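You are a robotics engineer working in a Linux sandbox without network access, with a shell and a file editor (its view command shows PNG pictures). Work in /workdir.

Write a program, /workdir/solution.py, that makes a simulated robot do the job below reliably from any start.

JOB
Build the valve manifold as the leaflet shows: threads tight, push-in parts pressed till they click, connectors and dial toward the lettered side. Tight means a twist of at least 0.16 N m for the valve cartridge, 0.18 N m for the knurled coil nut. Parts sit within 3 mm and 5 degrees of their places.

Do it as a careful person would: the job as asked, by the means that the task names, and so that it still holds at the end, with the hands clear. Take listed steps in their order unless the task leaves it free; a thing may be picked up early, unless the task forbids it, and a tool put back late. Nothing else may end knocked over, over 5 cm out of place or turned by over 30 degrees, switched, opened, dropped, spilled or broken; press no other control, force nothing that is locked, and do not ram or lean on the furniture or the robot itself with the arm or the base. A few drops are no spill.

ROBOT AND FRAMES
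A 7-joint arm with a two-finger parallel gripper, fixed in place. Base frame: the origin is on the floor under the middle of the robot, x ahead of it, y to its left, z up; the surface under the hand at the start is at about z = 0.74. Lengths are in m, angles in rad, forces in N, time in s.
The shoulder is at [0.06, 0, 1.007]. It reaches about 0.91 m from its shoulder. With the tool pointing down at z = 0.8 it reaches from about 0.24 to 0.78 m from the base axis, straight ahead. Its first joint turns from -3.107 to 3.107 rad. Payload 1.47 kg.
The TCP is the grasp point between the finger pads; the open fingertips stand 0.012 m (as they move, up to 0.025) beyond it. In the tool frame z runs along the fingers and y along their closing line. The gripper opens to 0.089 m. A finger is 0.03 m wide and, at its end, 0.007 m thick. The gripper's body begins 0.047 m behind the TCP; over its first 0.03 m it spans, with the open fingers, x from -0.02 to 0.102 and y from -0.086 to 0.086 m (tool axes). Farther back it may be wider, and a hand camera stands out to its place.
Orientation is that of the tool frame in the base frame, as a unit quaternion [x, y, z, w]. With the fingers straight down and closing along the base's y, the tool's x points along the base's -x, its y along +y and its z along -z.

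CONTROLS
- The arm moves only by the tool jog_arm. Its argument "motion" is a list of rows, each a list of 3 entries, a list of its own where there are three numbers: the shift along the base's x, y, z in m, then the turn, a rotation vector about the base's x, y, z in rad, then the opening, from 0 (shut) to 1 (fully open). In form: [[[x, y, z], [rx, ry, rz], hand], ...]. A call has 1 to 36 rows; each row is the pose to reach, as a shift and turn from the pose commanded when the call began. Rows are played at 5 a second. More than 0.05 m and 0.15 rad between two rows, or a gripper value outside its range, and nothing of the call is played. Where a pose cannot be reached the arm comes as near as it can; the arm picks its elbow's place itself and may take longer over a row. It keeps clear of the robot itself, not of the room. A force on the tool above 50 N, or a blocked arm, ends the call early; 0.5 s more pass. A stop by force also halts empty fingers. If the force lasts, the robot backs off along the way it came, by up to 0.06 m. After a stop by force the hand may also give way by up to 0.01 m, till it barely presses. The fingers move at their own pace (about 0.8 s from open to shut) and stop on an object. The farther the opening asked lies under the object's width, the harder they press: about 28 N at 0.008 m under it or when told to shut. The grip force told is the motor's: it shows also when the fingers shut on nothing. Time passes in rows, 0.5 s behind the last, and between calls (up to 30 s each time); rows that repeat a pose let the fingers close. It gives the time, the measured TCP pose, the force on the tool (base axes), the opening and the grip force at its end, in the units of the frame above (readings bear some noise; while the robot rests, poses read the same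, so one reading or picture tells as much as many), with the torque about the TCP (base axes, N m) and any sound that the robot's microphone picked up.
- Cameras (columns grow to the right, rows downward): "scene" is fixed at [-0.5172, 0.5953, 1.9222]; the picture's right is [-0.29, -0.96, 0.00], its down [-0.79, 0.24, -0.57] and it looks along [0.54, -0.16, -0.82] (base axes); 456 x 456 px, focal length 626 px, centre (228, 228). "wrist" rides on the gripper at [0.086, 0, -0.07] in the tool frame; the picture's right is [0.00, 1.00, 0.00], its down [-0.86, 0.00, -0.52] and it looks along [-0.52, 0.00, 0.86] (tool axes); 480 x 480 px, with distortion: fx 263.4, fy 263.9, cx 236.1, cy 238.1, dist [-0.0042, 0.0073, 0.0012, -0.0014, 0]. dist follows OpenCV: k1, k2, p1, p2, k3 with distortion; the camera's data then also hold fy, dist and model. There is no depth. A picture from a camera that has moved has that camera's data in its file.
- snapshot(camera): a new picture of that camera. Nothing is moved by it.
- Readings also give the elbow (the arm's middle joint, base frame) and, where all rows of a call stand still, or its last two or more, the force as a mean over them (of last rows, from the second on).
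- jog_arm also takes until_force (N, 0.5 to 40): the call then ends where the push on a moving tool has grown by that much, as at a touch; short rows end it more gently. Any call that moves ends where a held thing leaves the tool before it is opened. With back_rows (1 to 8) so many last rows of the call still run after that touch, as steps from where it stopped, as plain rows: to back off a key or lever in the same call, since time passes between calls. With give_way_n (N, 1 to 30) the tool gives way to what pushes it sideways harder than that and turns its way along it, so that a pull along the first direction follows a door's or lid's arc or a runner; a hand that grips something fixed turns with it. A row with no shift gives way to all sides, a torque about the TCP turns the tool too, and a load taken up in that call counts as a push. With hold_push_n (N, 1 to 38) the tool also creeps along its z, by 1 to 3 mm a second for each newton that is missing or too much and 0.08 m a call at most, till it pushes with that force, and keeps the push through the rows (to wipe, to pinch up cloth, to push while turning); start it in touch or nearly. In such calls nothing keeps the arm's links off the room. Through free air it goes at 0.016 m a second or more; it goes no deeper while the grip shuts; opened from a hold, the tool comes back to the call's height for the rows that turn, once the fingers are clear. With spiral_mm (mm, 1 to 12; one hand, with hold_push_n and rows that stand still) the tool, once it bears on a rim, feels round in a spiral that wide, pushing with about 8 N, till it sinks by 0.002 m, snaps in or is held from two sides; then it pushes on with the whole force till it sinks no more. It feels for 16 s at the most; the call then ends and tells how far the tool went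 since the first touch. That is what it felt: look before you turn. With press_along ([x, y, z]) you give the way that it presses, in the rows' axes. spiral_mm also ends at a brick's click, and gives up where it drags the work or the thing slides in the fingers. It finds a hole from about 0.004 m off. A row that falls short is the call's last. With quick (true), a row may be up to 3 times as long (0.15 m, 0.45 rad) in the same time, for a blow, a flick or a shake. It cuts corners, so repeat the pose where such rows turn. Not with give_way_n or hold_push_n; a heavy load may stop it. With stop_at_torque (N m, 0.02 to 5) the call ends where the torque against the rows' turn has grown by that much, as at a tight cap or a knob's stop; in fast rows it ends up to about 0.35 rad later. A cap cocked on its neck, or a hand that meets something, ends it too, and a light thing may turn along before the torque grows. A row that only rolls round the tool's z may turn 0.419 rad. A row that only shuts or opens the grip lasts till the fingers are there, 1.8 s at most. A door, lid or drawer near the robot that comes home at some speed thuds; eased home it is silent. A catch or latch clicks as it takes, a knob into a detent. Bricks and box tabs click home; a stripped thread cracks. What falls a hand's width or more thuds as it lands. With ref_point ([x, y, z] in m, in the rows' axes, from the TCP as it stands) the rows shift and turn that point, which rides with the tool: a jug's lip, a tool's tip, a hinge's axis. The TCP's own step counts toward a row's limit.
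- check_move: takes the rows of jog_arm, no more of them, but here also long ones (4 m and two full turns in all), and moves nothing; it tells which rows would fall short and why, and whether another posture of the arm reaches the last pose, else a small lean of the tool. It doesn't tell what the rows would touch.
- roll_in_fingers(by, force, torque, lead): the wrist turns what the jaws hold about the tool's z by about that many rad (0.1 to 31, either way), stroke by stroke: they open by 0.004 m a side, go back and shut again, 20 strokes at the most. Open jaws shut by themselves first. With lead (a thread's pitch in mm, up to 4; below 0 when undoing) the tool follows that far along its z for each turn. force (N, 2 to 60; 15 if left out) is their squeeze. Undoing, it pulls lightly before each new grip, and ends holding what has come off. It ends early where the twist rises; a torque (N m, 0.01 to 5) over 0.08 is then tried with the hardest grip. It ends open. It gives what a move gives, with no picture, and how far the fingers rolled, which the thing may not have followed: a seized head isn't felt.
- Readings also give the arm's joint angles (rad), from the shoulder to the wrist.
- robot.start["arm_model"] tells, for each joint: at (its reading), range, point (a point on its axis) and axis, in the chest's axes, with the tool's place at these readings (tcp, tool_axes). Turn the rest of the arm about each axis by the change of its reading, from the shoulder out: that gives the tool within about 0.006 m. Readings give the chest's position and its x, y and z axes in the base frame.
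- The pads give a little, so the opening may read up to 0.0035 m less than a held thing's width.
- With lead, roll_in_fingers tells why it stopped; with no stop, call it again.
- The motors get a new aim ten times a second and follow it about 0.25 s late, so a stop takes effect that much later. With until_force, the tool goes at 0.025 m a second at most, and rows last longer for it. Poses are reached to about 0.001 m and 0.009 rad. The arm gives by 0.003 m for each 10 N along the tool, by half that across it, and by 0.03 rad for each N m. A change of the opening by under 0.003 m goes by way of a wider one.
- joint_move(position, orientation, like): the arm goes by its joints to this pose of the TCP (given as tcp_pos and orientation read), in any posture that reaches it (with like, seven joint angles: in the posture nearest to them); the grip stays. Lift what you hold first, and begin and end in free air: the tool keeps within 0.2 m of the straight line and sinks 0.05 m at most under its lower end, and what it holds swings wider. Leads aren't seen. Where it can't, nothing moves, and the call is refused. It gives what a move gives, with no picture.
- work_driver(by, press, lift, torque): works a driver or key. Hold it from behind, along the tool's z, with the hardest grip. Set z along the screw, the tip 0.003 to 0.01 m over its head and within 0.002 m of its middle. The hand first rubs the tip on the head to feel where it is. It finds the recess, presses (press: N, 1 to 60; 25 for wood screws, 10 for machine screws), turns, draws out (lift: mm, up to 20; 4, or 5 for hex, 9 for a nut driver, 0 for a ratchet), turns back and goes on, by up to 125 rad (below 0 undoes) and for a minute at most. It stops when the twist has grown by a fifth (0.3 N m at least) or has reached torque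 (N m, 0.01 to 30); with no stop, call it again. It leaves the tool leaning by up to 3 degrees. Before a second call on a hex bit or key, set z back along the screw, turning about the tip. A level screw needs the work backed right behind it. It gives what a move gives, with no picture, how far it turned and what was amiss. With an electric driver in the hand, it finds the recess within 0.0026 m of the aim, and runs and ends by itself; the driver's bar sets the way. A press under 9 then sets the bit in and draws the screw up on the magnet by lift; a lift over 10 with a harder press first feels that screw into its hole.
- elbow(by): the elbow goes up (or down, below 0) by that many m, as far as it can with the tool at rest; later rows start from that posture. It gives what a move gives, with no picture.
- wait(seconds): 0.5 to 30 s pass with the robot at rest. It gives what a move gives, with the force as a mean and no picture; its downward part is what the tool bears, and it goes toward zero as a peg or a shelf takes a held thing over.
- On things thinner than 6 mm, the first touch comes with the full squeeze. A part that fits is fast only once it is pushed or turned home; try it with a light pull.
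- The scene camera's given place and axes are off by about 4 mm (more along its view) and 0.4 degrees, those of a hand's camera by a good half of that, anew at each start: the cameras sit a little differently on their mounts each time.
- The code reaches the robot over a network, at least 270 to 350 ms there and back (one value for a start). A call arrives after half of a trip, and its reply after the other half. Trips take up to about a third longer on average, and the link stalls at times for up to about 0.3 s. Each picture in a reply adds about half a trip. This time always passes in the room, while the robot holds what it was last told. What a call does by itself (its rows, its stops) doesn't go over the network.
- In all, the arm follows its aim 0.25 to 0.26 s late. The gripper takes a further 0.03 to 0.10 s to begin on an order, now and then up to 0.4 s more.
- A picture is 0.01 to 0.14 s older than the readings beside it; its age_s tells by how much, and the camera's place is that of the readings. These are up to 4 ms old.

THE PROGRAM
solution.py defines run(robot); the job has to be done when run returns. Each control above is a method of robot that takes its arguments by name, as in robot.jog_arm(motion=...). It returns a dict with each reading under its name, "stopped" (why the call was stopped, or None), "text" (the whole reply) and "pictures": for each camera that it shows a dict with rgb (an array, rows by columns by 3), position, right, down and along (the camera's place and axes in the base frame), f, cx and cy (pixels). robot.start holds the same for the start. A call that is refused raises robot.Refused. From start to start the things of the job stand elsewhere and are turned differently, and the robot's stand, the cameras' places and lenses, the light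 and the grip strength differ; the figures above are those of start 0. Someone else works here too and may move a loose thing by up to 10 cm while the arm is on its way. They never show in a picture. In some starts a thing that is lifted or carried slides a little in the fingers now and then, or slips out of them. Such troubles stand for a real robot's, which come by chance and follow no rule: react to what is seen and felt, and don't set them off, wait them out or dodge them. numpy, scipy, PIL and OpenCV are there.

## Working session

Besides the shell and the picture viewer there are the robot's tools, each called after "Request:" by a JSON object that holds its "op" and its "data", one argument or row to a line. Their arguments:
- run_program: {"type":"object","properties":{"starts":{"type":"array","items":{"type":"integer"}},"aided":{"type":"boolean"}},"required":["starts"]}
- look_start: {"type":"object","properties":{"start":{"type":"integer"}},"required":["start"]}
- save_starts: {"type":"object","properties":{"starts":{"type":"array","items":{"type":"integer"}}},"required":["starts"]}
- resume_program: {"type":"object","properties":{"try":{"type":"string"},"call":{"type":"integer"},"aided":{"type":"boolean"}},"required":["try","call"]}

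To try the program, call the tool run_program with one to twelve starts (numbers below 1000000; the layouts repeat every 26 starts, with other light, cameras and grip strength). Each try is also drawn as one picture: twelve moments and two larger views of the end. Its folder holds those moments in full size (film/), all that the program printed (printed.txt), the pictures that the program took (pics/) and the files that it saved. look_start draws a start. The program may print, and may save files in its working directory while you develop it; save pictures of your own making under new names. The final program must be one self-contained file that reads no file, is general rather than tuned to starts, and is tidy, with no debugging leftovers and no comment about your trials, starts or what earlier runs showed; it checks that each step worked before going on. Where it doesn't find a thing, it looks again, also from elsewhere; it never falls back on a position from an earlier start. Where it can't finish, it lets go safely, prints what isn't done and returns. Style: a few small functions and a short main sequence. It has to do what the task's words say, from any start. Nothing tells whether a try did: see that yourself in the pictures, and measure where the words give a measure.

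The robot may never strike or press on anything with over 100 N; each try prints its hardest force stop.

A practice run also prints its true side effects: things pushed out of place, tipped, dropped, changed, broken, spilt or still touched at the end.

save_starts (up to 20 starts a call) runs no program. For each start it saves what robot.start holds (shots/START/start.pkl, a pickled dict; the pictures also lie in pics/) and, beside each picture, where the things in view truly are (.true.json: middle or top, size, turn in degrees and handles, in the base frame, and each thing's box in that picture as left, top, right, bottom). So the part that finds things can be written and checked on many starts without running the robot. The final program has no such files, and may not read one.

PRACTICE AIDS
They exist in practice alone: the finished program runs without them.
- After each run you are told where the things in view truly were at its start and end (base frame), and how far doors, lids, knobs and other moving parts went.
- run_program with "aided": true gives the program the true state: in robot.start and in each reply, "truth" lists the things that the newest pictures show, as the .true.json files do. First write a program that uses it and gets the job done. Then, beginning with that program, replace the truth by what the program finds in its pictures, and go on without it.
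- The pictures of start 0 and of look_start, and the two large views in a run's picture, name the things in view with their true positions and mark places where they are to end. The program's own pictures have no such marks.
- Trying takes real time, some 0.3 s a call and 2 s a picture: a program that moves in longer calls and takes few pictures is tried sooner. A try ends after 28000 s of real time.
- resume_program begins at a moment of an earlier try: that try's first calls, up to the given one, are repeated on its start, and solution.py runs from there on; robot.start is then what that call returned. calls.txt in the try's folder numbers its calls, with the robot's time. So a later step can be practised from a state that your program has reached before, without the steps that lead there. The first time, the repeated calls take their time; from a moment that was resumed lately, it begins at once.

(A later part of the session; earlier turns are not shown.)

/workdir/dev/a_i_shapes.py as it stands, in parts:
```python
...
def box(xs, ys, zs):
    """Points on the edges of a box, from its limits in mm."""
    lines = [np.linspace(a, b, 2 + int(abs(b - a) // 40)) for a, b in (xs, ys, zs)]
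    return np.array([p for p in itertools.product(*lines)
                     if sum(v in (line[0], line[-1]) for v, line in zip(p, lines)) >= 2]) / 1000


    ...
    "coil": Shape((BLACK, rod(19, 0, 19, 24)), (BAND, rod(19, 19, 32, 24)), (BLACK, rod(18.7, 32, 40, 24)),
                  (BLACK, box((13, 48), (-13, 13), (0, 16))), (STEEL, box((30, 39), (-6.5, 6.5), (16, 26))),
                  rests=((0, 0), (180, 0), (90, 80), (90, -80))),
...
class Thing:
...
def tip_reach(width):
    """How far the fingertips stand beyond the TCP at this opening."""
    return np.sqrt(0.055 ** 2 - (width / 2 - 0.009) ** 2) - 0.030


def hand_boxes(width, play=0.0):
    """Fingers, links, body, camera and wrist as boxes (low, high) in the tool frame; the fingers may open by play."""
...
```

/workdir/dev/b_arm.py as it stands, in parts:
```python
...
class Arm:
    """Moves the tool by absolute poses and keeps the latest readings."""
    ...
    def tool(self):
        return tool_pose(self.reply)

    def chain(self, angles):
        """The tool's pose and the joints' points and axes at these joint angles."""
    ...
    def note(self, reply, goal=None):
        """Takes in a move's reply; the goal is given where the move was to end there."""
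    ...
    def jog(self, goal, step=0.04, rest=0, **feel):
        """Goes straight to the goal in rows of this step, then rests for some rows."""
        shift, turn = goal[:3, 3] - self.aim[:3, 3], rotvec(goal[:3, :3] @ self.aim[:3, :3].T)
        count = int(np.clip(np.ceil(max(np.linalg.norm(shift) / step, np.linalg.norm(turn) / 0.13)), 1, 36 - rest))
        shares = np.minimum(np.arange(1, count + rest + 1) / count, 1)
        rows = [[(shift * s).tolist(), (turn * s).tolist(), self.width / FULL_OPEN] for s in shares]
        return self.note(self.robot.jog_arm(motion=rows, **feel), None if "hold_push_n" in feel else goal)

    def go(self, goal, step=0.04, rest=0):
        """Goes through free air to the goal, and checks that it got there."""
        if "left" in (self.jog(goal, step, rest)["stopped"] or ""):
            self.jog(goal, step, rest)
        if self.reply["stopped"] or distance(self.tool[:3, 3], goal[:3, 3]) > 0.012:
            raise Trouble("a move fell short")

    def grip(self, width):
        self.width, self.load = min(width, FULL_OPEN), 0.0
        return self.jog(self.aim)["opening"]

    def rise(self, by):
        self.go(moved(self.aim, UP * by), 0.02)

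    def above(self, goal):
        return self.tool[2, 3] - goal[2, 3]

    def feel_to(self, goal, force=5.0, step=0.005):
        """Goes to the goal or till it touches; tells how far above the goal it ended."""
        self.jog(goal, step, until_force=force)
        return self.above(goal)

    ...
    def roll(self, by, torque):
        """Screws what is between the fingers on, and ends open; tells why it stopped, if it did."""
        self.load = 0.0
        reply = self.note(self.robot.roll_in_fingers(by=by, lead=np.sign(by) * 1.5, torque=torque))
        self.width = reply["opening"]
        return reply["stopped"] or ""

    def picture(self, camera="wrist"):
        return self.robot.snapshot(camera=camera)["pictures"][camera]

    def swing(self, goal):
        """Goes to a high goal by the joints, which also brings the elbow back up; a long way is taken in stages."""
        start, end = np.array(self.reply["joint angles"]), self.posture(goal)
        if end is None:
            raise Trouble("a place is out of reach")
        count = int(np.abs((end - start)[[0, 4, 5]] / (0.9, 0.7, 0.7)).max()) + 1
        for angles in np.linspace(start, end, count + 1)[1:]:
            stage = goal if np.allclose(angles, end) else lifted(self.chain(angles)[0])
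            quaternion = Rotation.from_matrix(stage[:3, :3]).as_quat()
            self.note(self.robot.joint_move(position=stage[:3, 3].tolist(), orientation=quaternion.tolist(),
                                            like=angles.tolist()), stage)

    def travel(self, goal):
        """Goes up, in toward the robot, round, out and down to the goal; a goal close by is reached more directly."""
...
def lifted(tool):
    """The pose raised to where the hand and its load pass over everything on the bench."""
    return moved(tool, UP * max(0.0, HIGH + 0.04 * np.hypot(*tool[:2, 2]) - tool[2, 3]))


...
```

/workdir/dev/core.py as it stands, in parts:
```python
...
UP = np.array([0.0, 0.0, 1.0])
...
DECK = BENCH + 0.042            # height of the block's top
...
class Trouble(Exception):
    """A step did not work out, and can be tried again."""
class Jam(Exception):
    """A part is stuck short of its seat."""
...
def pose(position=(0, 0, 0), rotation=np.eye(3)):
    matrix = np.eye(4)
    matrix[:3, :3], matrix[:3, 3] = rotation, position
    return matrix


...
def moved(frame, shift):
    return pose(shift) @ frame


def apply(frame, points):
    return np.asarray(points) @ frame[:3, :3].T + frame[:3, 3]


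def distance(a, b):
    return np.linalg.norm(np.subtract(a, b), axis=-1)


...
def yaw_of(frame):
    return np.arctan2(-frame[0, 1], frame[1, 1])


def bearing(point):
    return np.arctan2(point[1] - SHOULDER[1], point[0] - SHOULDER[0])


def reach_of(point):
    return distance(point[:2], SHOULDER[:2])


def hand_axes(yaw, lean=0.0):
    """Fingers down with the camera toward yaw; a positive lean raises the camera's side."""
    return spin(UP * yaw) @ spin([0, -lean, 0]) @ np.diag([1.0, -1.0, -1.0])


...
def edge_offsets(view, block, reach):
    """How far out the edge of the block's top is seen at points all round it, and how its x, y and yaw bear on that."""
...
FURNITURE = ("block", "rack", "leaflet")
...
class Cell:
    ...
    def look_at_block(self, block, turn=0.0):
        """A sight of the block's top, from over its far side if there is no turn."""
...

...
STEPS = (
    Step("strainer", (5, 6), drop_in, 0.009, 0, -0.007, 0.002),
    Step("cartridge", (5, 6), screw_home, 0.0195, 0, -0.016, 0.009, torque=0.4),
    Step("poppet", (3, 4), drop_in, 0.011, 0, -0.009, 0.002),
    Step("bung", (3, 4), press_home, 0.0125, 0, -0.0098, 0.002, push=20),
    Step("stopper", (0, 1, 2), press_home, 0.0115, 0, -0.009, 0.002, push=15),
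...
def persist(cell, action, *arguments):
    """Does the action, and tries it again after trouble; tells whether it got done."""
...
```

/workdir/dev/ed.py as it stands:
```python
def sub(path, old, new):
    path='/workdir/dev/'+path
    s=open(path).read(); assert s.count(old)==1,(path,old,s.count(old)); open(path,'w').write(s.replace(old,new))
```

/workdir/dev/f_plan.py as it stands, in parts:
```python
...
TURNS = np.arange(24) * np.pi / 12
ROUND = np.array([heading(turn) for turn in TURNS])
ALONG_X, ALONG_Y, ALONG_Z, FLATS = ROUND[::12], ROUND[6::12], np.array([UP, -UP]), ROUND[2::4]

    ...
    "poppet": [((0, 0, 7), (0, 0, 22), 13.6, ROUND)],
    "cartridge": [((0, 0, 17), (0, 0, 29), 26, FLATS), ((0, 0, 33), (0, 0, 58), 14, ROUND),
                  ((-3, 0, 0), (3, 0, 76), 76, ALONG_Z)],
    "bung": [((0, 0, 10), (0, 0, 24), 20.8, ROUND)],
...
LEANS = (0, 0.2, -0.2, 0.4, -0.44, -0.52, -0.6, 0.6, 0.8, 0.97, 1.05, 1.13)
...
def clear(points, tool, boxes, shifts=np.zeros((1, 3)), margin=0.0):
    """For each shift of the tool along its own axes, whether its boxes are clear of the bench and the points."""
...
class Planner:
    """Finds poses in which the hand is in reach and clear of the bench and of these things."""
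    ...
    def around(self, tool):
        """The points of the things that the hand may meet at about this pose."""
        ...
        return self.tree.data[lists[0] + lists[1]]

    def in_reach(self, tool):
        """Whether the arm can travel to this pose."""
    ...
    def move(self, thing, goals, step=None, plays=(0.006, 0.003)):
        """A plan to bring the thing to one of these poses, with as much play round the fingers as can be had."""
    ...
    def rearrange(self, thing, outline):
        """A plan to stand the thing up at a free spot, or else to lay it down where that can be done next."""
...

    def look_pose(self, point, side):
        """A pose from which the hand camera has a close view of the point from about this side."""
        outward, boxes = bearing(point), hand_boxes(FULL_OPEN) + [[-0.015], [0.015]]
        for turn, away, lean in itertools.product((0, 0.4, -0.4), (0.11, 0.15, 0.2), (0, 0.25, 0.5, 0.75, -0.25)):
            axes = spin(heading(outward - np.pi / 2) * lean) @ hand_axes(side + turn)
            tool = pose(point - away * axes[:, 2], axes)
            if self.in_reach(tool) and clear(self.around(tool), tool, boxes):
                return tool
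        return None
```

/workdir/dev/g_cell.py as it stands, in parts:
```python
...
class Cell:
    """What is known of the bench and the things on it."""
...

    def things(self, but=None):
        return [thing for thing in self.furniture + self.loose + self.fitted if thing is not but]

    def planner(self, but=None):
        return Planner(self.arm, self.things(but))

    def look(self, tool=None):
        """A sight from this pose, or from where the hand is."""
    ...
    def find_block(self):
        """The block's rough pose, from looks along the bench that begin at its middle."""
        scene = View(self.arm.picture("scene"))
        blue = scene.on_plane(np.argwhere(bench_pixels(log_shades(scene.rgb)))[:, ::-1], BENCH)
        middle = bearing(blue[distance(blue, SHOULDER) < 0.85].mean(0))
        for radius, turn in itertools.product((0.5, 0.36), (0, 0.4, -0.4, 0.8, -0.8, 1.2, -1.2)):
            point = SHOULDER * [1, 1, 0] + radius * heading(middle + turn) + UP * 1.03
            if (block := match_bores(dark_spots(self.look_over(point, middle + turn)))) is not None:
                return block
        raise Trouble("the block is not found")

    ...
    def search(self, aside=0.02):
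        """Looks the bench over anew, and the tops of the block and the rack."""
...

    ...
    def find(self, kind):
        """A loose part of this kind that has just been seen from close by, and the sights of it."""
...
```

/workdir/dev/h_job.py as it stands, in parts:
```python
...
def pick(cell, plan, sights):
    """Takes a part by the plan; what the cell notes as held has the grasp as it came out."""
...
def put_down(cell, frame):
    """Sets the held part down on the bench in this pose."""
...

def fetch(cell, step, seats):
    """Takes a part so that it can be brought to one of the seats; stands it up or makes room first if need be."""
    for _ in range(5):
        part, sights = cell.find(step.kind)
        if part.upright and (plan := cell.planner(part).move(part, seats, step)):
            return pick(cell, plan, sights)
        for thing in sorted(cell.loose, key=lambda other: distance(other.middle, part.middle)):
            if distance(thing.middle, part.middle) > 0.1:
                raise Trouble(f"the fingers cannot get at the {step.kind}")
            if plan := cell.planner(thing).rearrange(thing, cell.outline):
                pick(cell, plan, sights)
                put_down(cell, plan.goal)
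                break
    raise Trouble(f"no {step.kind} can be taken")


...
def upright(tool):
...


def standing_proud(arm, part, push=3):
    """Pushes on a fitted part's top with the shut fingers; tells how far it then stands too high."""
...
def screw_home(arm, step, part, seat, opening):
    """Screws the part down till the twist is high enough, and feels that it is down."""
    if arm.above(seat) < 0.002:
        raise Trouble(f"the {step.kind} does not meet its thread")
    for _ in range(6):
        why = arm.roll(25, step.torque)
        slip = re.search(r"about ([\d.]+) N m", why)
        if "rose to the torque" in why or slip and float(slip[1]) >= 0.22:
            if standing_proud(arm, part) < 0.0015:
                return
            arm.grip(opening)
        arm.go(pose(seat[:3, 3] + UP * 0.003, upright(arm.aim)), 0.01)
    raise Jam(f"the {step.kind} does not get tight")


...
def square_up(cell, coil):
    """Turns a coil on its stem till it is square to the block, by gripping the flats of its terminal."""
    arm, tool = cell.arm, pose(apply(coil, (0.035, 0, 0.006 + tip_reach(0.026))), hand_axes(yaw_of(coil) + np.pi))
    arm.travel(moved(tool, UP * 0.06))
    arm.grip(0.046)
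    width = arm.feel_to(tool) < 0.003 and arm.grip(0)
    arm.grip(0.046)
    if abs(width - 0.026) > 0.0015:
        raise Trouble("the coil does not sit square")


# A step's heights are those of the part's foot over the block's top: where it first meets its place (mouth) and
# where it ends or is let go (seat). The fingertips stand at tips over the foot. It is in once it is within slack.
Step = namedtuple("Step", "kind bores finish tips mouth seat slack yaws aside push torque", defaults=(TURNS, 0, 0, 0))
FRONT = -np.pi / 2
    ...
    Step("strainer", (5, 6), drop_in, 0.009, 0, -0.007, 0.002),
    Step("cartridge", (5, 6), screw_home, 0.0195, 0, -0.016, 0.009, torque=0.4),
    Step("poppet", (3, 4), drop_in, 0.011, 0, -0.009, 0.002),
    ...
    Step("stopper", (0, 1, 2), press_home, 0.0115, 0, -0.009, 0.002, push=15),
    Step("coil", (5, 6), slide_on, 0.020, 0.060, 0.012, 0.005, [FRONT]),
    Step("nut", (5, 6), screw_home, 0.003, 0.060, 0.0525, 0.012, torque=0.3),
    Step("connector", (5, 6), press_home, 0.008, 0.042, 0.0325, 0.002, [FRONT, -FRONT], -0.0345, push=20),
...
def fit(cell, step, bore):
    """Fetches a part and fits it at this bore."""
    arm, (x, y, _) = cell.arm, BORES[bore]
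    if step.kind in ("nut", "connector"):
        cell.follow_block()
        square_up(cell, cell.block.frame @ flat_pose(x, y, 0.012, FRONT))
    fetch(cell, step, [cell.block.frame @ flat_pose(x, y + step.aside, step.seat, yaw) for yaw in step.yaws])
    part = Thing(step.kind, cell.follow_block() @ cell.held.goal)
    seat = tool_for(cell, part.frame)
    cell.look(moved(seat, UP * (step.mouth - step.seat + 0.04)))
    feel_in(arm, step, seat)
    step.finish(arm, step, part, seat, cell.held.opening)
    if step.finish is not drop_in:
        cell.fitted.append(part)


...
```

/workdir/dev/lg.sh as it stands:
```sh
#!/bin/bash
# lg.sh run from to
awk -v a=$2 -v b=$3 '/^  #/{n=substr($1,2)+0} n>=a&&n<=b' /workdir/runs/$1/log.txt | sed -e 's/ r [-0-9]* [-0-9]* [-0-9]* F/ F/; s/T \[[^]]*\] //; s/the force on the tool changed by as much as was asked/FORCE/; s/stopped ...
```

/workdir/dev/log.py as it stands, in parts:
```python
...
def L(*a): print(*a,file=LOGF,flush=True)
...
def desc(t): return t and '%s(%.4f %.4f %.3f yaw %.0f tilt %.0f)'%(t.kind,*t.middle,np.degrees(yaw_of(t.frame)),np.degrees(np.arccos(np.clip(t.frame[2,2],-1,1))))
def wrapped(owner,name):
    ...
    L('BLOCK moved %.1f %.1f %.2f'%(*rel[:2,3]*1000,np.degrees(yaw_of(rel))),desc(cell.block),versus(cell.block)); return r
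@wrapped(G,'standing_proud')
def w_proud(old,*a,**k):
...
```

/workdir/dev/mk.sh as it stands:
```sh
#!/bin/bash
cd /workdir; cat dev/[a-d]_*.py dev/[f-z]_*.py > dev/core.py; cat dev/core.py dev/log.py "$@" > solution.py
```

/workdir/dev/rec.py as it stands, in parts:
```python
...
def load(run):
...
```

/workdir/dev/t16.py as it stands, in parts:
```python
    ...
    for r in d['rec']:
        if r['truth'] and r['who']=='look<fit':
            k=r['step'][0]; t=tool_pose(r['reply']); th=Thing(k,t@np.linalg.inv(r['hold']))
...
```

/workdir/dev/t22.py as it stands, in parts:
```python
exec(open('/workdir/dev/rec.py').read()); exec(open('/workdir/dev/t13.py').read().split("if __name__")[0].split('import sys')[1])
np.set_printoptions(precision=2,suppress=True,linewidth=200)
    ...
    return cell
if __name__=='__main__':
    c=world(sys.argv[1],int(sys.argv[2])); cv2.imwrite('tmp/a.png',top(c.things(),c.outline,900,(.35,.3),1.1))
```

```bash
cd /workdir; cp -r dev /workdir/tmp/dev_bak_018; cat > /tmp/e.py <<'E'
exec(open('/workdir/dev/ed.py').read())
sub('a_i_shapes.py','box((13, 48), (-13, 13), (0, 16))','box((13, 48), (-14, 14), (0, 16))')
sub('g_cell.py','itertools.product((0.5, 0.36),','itertools.product((0.5, 0.59, 0.36),')
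sub('b_arm.py','''    def go(self, goal, step=0.04, rest=0):
        """Goes through free air to the goal, and checks that it got there."""
        if "left" in (self.jog(goal, step, rest)["stopped"] or ""):
            self.jog(goal, step, rest)
        if self.reply["stopped"] or distance(self.tool[:3, 3], goal[:3, 3]) > 0.012:
            raise Trouble("a move fell short")
''','''    def bend(self, goal, angles):
        """Goes to the goal by the joints, in a posture like these angles."""
        quaternion = Rotation.from_matrix(goal[:3, :3]).as_quat()
        return self.note(self.robot.joint_move(position=goal[:3, 3].tolist(), orientation=quaternion.tolist(),
                                               like=angles.tolist()), goal)

    def go(self, goal, move=jog, **how):
        """Goes through free air to the goal, and checks that it got there."""
        if "left" in (move(self, goal, **how)["stopped"] or ""):       # this tells of a part lost before
            move(self, goal, **how)
        if self.reply["stopped"] or distance(self.tool[:3, 3], goal[:3, 3]) > 0.012:
            raise Trouble("a move fell short")
''')
sub('b_arm.py','self.go(moved(self.aim, UP * by), 0.02)','self.go(moved(self.aim, UP * by), step=0.02)')
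sub('b_arm.py','''            stage = goal if np.allclose(angles, end) else lifted(self.chain(angles)[0])
            quaternion = Rotation.from_matrix(stage[:3, :3]).as_quat()
            self.note(self.robot.joint_move(position=stage[:3, 3].tolist(), orientation=quaternion.tolist(),
                                            like=angles.tolist()), stage)
''','''            self.go(goal if np.allclose(angles, end) else lifted(self.chain(angles)[0]), Arm.bend, angles=angles)
''')
sub('f_plan.py','''    "cartridge": [((0, 0, 17), (0, 0, 29), 26, FLATS), ((0, 0, 33), (0, 0, 58), 14, ROUND),
                  ((-3, 0, 0), (3, 0, 76), 76, ALONG_Z)],''','''    "cartridge": [((0, 0, 31), (0, 0, 58), 14, ROUND), ((0, 0, 17), (0, 0, 29), 30, ROUND),
                  ((-3, 0, 0), (3, 0, 76), 76, ALONG_Z), ((0, 0, 2), (0, 0, 16), 18, ROUND)],''')
sub('f_plan.py','ALONG_X, ALONG_Y, ALONG_Z, FLATS = ROUND[::12], ROUND[6::12], np.array([UP, -UP]), ROUND[2::4]','ALONG_X, ALONG_Y, ALONG_Z = ROUND[::12], ROUND[6::12], np.array([UP, -UP])')
sub('f_plan.py','''    def look_pose(self''','''    def drag(self, thing):
        """Two poses of the shut fingers: on the thing's top, and drawn from there toward more room."""
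        def room(way):
            gaps = [self.tree.query(skin + way * length)[0].min() for length in (0.005, 0.01, 0.02, 0.04)]
            return np.minimum(gaps, 0.03).sum() - 0.3 * abs(reach_of(top + way * 0.04) - 0.5)

        skin = thing.skin()
        top = skin[skin[:, 2] > skin[:, 2].max() - 0.001].mean(0)
        shift = 0.04 * max(ROUND, key=room)
        for lean, turn in itertools.product(LEANS, TURNS):
            axes = hand_axes(bearing(top) + turn, lean)
            tools = [pose(point - axes[:, 2] * tip_reach(0), axes) for point in (top, top + shift)]
            if all(clear(self.around(tool), tool, hand_boxes(0, 0.002)) and self.in_reach(tool) for tool in tools):
                return tools
        raise Trouble(f"the fingers cannot get at the {thing.kind}")

    def look_pose(self''')
sub('h_job.py','''def fetch(cell, step, seats):
    """Takes a part so that it can be brought to one of the seats; stands it up or makes room first if need be."""
    for _ in range(5):
        part, sights = cell.find(step.kind)
        if part.upright and (plan := cell.planner(part).move(part, seats, step)):
            return pick(cell, plan, sights)
        for thing in sorted(cell.loose, key=lambda other: distance(other.middle, part.middle)):
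            if distance(thing.middle, part.middle) > 0.1:
                raise Trouble(f"the fingers cannot get at the {step.kind}")
            if plan := cell.planner(thing).rearrange(thing, cell.outline):
                pick(cell, plan, sights)
                put_down(cell, plan.goal)
                break
    raise Trouble(f"no {step.kind} can be taken")
''','''def drag(cell, part):
    """Draws a part out of a tight place, with the shut fingertips resting on it."""
    arm, (start, end) = cell.arm, cell.planner(part).drag(part)
    arm.travel(moved(start, UP * 0.05))
    arm.grip(0)
    arm.feel_to(moved(start, -UP * 0.004), force=2)
    arm.jog(moved(arm.aim, (end - start)[:3, 3]), 0.004, hold_push_n=3, press_along=(-UP).tolist())
    arm.rise(0.05)


def make_ready(cell, part, sights):
    """Stands the part up at a free spot; if the fingers cannot get at it, moves a neighbour or drags the part out."""
    near = [thing for thing in cell.loose if distance(thing.middle, part.middle) < 0.1]
    for thing in sorted(near, key=lambda other: distance(other.middle, part.middle)):
        if plan := cell.planner(thing).rearrange(thing, cell.outline):
            pick(cell, plan, sights)
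            return put_down(cell, plan.goal)
        if thing is part and not cell.planner(*near).rearrange(part, cell.outline):
            break
    drag(cell, part)


def fetch(cell, step, seats):
    """Takes a part so that it can be brought to one of the seats."""
    for _ in range(6):
        part, sights = cell.find(step.kind)
        if part.upright and (plan := cell.planner(part).move(part, seats, step)):
            return pick(cell, plan, sights)
        make_ready(cell, part, sights)
    raise Trouble(f"no {step.kind} can be taken")
''')
sub('g_cell.py','''    def things(self, but=None):
        return [thing for thing in self.furniture + self.loose + self.fitted if thing is not but]

    def planner(self, but=None):
        return Planner(self.arm, self.things(but))''','''    def things(self, *but):
        return [thing for thing in self.furniture + self.loose + self.fitted if thing not in but]

    def planner(self, *but):
        return Planner(self.arm, self.things(*but))''')
sub('h_job.py','''    """Screws the part down till the twist is high enough, and feels that it is down."""
    if arm.above(seat) < 0.002:
        raise Trouble(f"the {step.kind} does not meet its thread")
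    for _ in range(6):
        why = arm.roll(25, step.torque)
        slip = re.search(r"about ([\\d.]+) N m", why)
        if "rose to the torque" in why or slip and float(slip[1]) >= 0.22:
            if standing_proud(arm, part) < 0.0015:
                return
            arm.grip(opening)
        arm.go(pose(seat[:3, 3] + UP * 0.003, upright(arm.aim)), 0.01)
    raise Jam(f"the {step.kind} does not get tight")
''','''    """Starts the thread, screws the part down by its hexagon or knurl till it is tight, and feels that it is down."""
    if arm.above(seat) < 0.002:
        raise Trouble(f"the {step.kind} does not meet its thread")
    arm.roll(6, 0.08)
    for _ in range(6):
        arm.grip(0.042)
        arm.go(pose(apply(part.frame, UP * (step.wrench + tip_reach(0.027))), upright(arm.aim)), step=0.01)
        why = arm.roll(25, step.torque)
        slip = re.search(r"about ([\\d.]+) N m", why)
        if ("rose to the torque" in why or slip and float(slip[1]) >= 0.22) and standing_proud(arm, part) < 0.0015:
            return
    raise Jam(f"the {step.kind} does not get tight")
''')
sub('h_job.py','''    arm, tool = cell.arm, pose(apply(coil, (0.035, 0, 0.006 + tip_reach(0.026))), hand_axes(yaw_of(coil) + np.pi))''','''    arm, tool = cell.arm, pose(apply(coil, (0.035, 0, 0.006 + tip_reach(0.028))), hand_axes(yaw_of(coil) + np.pi))''')
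sub('h_job.py','abs(width - 0.026) > 0.0015','abs(width - 0.028) > 0.002')
sub('h_job.py','''# where it ends or is let go (seat). The fingertips stand at tips over the foot. It is in once it is within slack.
Step = namedtuple("Step", "kind bores finish tips mouth seat slack yaws aside push torque", defaults=(TURNS, 0, 0, 0))''','''# where it ends or is let go (seat). It is in once it is within slack of that. The fingertips stand at tips over
# the foot to carry the part, and at wrench to screw it.
Step = namedtuple("Step", "kind bores finish tips mouth seat slack yaws aside push torque wrench",
                  defaults=(TURNS, 0, 0, 0, 0))''')
sub('h_job.py','screw_home, 0.0195, 0, -0.016, 0.009, torque=0.4)','screw_home, 0.032, 0, -0.016, 0.013, torque=0.4, wrench=0.0225)')
sub('h_job.py','screw_home, 0.003, 0.060, 0.0525, 0.012, torque=0.3)','screw_home, 0.003, 0.060, 0.0525, 0.012, torque=0.3, wrench=0.007)')
sub('h_job.py','0.020, 0.060, 0.012, 0.005, [FRONT])','0.020, 0.060, 0.012, 0.018, [FRONT])')
sub('h_job.py','    cell.look(moved(seat, UP * (step.mouth - step.seat + 0.04)))\n','    arm.travel(moved(seat, UP * (step.mouth - step.seat + 0.04)))\n')
sub('log.py',"@wrapped(G,'standing_proud')","""@wrapped(G,'feel_in')
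def w_feel(old,arm,step,seat):
    arm.picture(); return old(arm,step,seat)
@wrapped(G,'drag')
def w_drag(old,cell,part):
    print('drag',desc(part),STATE['n']); L('DRAG',desc(part)); return old(cell,part)
@wrapped(G,'standing_proud')""")
sub('t16.py',"r['who']=='look<fit'","r['who'] in('look<fit','fit')")
E
python /tmp/e.py; dev/mk.sh; cat > dev/t24.py <<'E'
exec(open('/workdir/dev/t22.py').read().split("if __name__")[0].replace('.split("if __name__")[0]','XX')) if False else None
exec(open('/workdir/dev/rec.py').read())
np.set_printoptions(precision=3,suppress=True,linewidth=200)
import time
def world(run,n):
    d=load(run); r=[r for r in d['rec'] if r['n']<=n][-1]; T=[Thing(*t) for t in r['things']]
    cell=Cell(Arm(types.SimpleNamespace(start=dict(r['reply'],arm_model=d['model'])))); cell.outline=d['outline']; cell.mount=d['mount']
    cell.furniture=[t for t in T if t.kind in FURNITURE]; cell.block=cell.furniture[0]; cell.loose=[t for t in T if t.kind not in FURNITURE]
    return cell
if __name__=='__main__':
    c=world('018_start115',285)
    for p in c.loose:
        if p.kind=='cartridge':
            t=time.time(); plan=c.planner(p).rearrange(p,c.outline); print(p.middle,plan and (plan.width,plan.opening,np.arcsin(plan.grasp[2,0]),plan.goal[2,2]),time.time()-t)
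            t=time.time(); a,b=c.planner(p).drag(p); print(a[:3,3],(b-a)[:3,3],a[:3,2],time.time()-t)
E
sed -i 1d dev/t24.py; python dev/t24.py; cat dev/e5.py dev/eh.py | head -80
```

```text
[0.305 0.699 0.751] (0.03, 0.045, np.float64(-0.6), np.float64(0.9999999999999999)) 0.20703864097595215
[0.296 0.705 0.79 ] [0.   0.04 0.  ] [ 0.124  0.369 -0.921] 1.8347656726837158
[0.128 0.468 0.751] (0.018, 0.026999999999999996, np.float64(0.19999999999999993), np.float64(-0.1564344650402308)) 4.468656063079834
[0.134 0.452 0.791] [-0.035 -0.02   0.   ] [ 0.  0. -1.] 0.8807897567749023

def run(robot):
    robot.start['arm_model']=pickle.load(open('/workdir/runs/015_start13/rec.pkl','rb'))['model']
    arm=Arm(robot); arm.width=0
    block=flat_pose(.5012459,.07947842,DECK,-np.pi/2); bore=lambda i: apply(block,[*BORES[i,:2],0])
    def show(tag,i):
        r=arm.note(robot.wait(seconds=1),arm.aim)
        print(tag,'yaw %.1f'%np.degrees(yaw_of(arm.tool)),'T',r['torque'][2],'w',r['opening'],[(u['name'].split()[-1][:4],u['yaw']) for u in r['truth'] if distance(u['centre'][:2],bore(i)[:2])<.02])
    def turn(a,n,i):
        for k in range(n):
            arm.jog(arm.aim@pose(rotation=spin(UP*a)),rest=1); show('turn %.2f'%a,i)
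    def roll(i,**k):
        r=arm.note(robot.roll_in_fingers(lead=1.5,**k)); arm.width=r['opening']; print(k,r['stopped'],r['fingers rolled'],r['strokes']); show('rolled',i)
    def centre(i,z): arm.jog(pose(bore(i)+UP*z,hand_axes(yaw_of(arm.aim)+np.pi)),.01,rest=1)
    robot.snapshot(camera='scene'); show('start',5)
    roll(5,by=25); centre(5,.0555+.0248+.003)
    roll(5,by=11); centre(5,.0555+.0248+.001)
    roll(5,by=5); centre(5,.0555+.0248)
    arm.grip(0); show('grip',5); turn(.03,12,5); arm.grip(.042); show('open',5)
    roll(5,by=5,torque=.26)
    roll(5,by=5,torque=.26)
    # take coil 6 off
    arm.rise(.05); arm.grip(.054); g=pose(bore(6)+UP*(.032+.024),hand_axes(0)); arm.travel(moved(g,UP*.06)); arm.jog(g); arm.grip(0); arm.rise(.07,.01)
    g2=pose([.62,-.2,BENCH+.020+.024],hand_axes(0)); arm.travel(moved(g2,UP*.02)); arm.feel_to(g2); arm.grip(.054)
    g=pose(bore(6)+UP*(.0035+.0248),hand_axes(np.radians(14))); arm.grip(.042); arm.travel(moved(g,UP*.08)); arm.settle_at(g); robot.snapshot(camera='scene'); arm.grip(0); show('hex',6)
    turn(.015,5,6); turn(-.02,14,6); turn(.02,16,6); arm.grip(.042); show('open',6); arm.rise(.08)
def reach(w): return 0.012-0.042+np.sqrt(0.055**2-(max(w,.018)/2-0.009)**2)
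NAME={}
def truth(robot,kind,block):
    r=robot.snapshot(camera='scene')
    return [t for t in r['truth'] if t['name'].endswith(kind)]
def exact(arm,goal):
    arm.jog(goal,step=.02,rest=2)
    for _ in range(1):
        e=goal[:3,3]-arm.tool[:3,3]
        if np.hypot(*e[:2])<.0004: break
        arm.jog(moved(arm.aim,e*[1,1,0]),rest=1)
def pick(arm,p,yaw,w,tip):
    g=pose([p[0],p[1],BENCH+tip+reach(w)],hand_axes(yaw))
    arm.jog(pose([*arm.aim[:2,3],.95],arm.aim[:3,:3]),width=w+.016)
    h=pose([p[0],p[1],.93],hand_axes(yaw))
    while arm.posture(h) is None: h=moved(h,-.02*heading(bearing(p)))
    arm.swing(h); arm.jog(moved(g,UP*.09))
    arm.jog(moved(g,UP*.02)); exact(arm,g)
    arm.jog(width=0)
    t=arm.tool
    arm.jog(moved(g,UP*.09)); arm.jog(h)
    d=(np.array([p[0],p[1],BENCH])-t[:3,3])@t[:3,:3]; d[1]=0
    return d
def over(arm,d,point,yaw):
    R=hand_axes(yaw); g=pose(point-R@d,R)
    arm.swing(pose([*g[:2,3],.95],R)); arm.jog(moved(g,UP*.015)); exact(arm,g); return g

block=flat_pose(.4515,.0298,DECK,-np.pi/2); by=-np.pi/2; Y=0.0
bore=lambda i: apply(block,[*BORES[i,:2],0])
def begin(robot):
    if 'arm_model' not in robot.start: robot.start['arm_model']=pickle.load(open('/workdir/shots/4/start.pkl','rb'))['arm_model']
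    arm=Arm(robot); arm.width=robot.start['opening']*(robot.start['gripper_force']<5)
    return arm,lambda: robot.snapshot(camera='wrist')
def clear(arm,w):
    arm.jog(width=w); arm.jog(moved(arm.aim,UP*.08))
def probe(arm,n,lim=25,d=.002):
    for k in range(n):
        r=arm.jog(moved(arm.aim,-UP*d),step=.001,rest=2)
        if r['mean force'][2]>lim: break

def tight(arm,t,lead=1.5):
    for k in range(4):
        r=arm.robot.roll_in_fingers(by=25,lead=lead,torque=t); arm.note(r,arm.aim,False)
        arm.width=r['opening']
        if r['stopped']: break
```

```bash
cd /workdir; dev/lg.sh 018_start115 258 270 170; sed -n 255,266p runs/018_start115/calls.txt | cut -c1-150; cat > dev/e6.py <<'E'

def restore(robot,run,n):
    d=pickle.load(open(f'/workdir/runs/{run}/rec.pkl','rb')); robot.start['arm_model']=d['model']
    r=[r for r in d['rec'] if r['n']<=n][-1]; T=[Thing(*t) for t in r['things']]
    start=robot.start; robot.start=dict(robot.wait(seconds=.5),arm_model=d['model']); STATE['n']=n+1
    cell=Cell(Arm(robot)); cell.outline=d['outline']; cell.mount=d['mount']; STATE['cell']=cell
    cell.furniture=[t for t in T if t.kind in FURNITURE]; cell.block=cell.furniture[0]
    parts=[t for t in T if t.kind not in FURNITURE]
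    cell.fitted=[t for t in parts if t.middle[2]>DECK and distance(t.middle,cell.block.middle)<.14]; cell.loose=[t for t in parts if t not in cell.fitted]
    a=cell.arm; a.width=a.reply['opening']*(a.reply['gripper_force']<5)
    cell.edges=edge_offsets(cell.look_at_block(cell.block.frame),cell.block.frame,.0025)[0]
    return cell
def carry_on(cell,first):
    to_do=[(step, bore) for step in STEPS for bore in step.bores][first:]
    while to_do and persist(cell, fit, *to_do[0]): to_do.pop(0)
    persist(cell, withdraw); print('left',[s.kind for s,_ in to_do])
E
cat > dev/e7.py <<'E'
@wrapped(G,'run')
def w_run2(old,robot):
  try:
    cell=restore(robot,'018_start115',257)
    part,sights=cell.find('cartridge'); print(desc(part))
    drag(cell,part)
    cell.search(); print([desc(t) for t in cell.loose if t.kind=='cartridge'])
    carry_on(cell,2)
  finally:
    c=STATE.get('cell'); pickle.dump(dict(rec=REC,mount=c.mount,outline=c.outline,model=robot.start['arm_model']),open('rec.pkl','wb'))
E
dev/mk.sh dev/e6.py dev/e7.py
```

```text
  #258 picture look<inspect<find<fetch
  #259  636.5 travel [0.1268, 0.4686, 0.9307] e -0.8 0.8 0.7 F [0.3, 0.2, -0.7] w 0.0344 0.0  
  #260  642.3 swing<travel<look<inspect [0.1273, 0.4683, 0.93] e -0.3 0.5 0.0 F [0.3, 0.2, 0.6] w 0.0344 0.0  
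  #261  643.8 travel [0.1284, 0.4669, 0.8623] e 0.8 -0.9 0.8 F [-0.4, 0.4, 0.0] w 0.0344 0.1  
  #262 picture look<inspect<find<fetch
INSPECT cartridge(0.1276 0.4678 0.751 yaw 19 tilt 99) 2 -> cartridge(0.1278 0.4670 0.751 yaw 18 tilt 99) true [0.128, 0.468, 0.751] yaw -146.0 tilt 99 err -0.2 -1.0
TROUBLE the fingers cannot get at the cartridge
  #263  658.5 travel [0.1275, 0.4678, 0.9317] e -0.1 0.0 1.7 F [-0.4, -0.8, -0.5] w 0.0344 0.1  
  #264  663.3 swing<travel<look<look_over [0.0111, 0.5969, 1.022] e -0.5 0.8 0.0 F [0.0, -0.2, -0.9] w 0.0344 0.0  
  #265 picture look<look_over<sweep<search
  #266  665.8 travel [0.1144, 0.5779, 1.0211] e 1.2 -1.2 -0.9 F [-0.3, -0.1, 0.0] w 0.0344 0.1  
  #267 picture look<look_over<sweep<search
  #268  668.6 swing<travel<look<look_over [0.2326, 0.5029, 1.0213] e -0.9 0.7 -0.7 F [0.4, 1.1, -0.2] w 0.0344 0.1  
  #269 picture look<look_over<sweep<search
  #270  670.8 swing<travel<look<look_over [0.3493, 0.385, 1.0218] e -0.8 -0.5 -0.2 F [0.1, 0.1, 0.5] w 0.0344 0.0  
255 629.8 s joint_move
256 632.3 s joint_move
257 634.5 s jog_arm
258 634.8 s snapshot
259 636.5 s jog_arm
260 642.3 s joint_move
261 643.8 s jog_arm
262 644.1 s snapshot
263 658.5 s jog_arm
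264 663.3 s joint_move
265 663.6 s snapshot
266 665.8 s jog_arm
```

Request:
{"op": "resume_program", "data": {
  "try": "018_start115",
  "call": 257,
  "aided": true
}}

```text
start 115: the program ran to its end; ended at 1833 s after 436 calls; force stops 0; side effects: none; picture: runs/019_start115/film.png
truly, at the start (base frame, m): gauze strainer middle [0.71, 0.117, 0.749], turned 155.0 degrees; solenoid coil middle [0.362, 0.217, 0.76], turned -175.0 degrees; gauze strainer middle [0.252, 0.186, 0.749], turned 29.0 degrees; solenoid coil middle [0.591, 0.146, 0.76], turned 26.0 degrees; steel poppet middle [0.298, 0.642, 0.751], turned 159.0 degrees; steel poppet middle [0.267, 0.248, 0.751], turned -142.0 degrees; valve cartridge middle [0.29, 0.77, 0.778], turned -96.0 degrees; knurled coil nut middle [0.698, 0.038, 0.747], turned 116.0 degrees; coil connector middle [0.248, 0.387, 0.757], turned -133.0 degrees; valve cartridge middle [0.156, 0.405, 0.778], turned -112.0 degrees; knurled coil nut middle [0.503, 0.219, 0.747], turned 88.0 degrees; coil connector middle [0.527, 0.459, 0.757], turned 149.0 degrees; brass bung middle [0.493, 0.489, 0.752], turned -113.0 degrees; brass bung middle [0.544, 0.375, 0.752], turned 155.0 degrees; red dust stopper middle [0.038, 0.697, 0.749], turned 50.0 degrees; red dust stopper middle [0.223, 0.607, 0.751], turned 77.0 degrees
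truly, at the end (base frame, m): solenoid coil middle [0.362, 0.217, 0.76], turned -175.0 degrees; solenoid coil middle [0.591, 0.146, 0.76], turned 26.0 degrees; steel poppet middle [0.298, 0.642, 0.751], turned 159.0 degrees; steel poppet middle [0.267, 0.248, 0.751], turned -142.0 degrees; valve cartridge middle [0.295, 0.863, 0.751], turned 17.0 degrees; knurled coil nut middle [0.698, 0.038, 0.747], turned 116.0 degrees; coil connector middle [0.248, 0.387, 0.757], turned -133.0 degrees; valve cartridge middle [0.357, 0.439, 0.804], turned 146.0 degrees; knurled coil nut middle [0.503, 0.219, 0.747], turned 88.0 degrees; coil connector middle [0.527, 0.459, 0.757], turned 149.0 degrees; brass bung middle [0.493, 0.489, 0.752], turned -113.0 degrees; brass bung middle [0.544, 0.375, 0.752], turned 155.0 degrees; red dust stopper middle [0.038, 0.697, 0.749], turned 50.0 degrees; red dust stopper middle [0.223, 0.607, 0.751], turned 77.0 degrees; red dust stopper middle [0.641, -0.101, 0.752], turned -139.0 degrees; small pressure gauge middle [0.178, 0.337, 0.773], turned -96.0 degrees
cartridge(0.1226 0.3435 0.751 yaw 171 tilt 99)
drag cartridge(0.1226 0.3435 0.751 yaw 171 tilt 99) 276
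['cartridge(0.1302 0.3731 0.751 yaw 171 tilt 99)', 'cartridge(0.2798 0.7994 0.751 yaw -122 tilt 99)']
put down cartridge(0.1300 0.3730 0.751 yaw 171 tilt 99) 314
put down cartridge(0.4601 0.0793 0.751 yaw 153 tilt 99) 338
cartridge 5 # 339 Trouble: the part slipped in the fingers.
put down cartridge(0.4556 0.0690 0.751 yaw 138 tilt 99) 370
put down cartridge(0.4592 0.0791 0.751 yaw 29 tilt 99) 392
cartridge 5 # 395 Trouble: it found no way there; nothing moved.
put down cartridge(0.4592 0.0791 0.751 yaw 29 tilt 99) 395
put down cartridge(0.4569 0.0782 0.751 yaw 28 tilt 99) 432
put down cartridge(0.2609 0.8159 0.751 yaw 37 tilt 99) 508
cartridge 6 # 509 Trouble: the part slipped in the fingers.
put down cartridge(0.2609 0.8159 0.751 yaw 37 tilt 99) 509
Trouble: the part slipped in the fingers.
Trouble: a move fell short.
cartridge 6 # 571 Trouble: no cartridge is found.
cartridge 6 # 631 Trouble: no cartridge is found.
cartridge 6 # 691 Trouble: no cartridge is found.
left ['cartridge', 'poppet', 'poppet', 'bung', 'bung', 'stopper', 'stopper', 'stopper', 'coil', 'coil', 'nut', 'nut', 'connector', 'connector', 'gauge']
```

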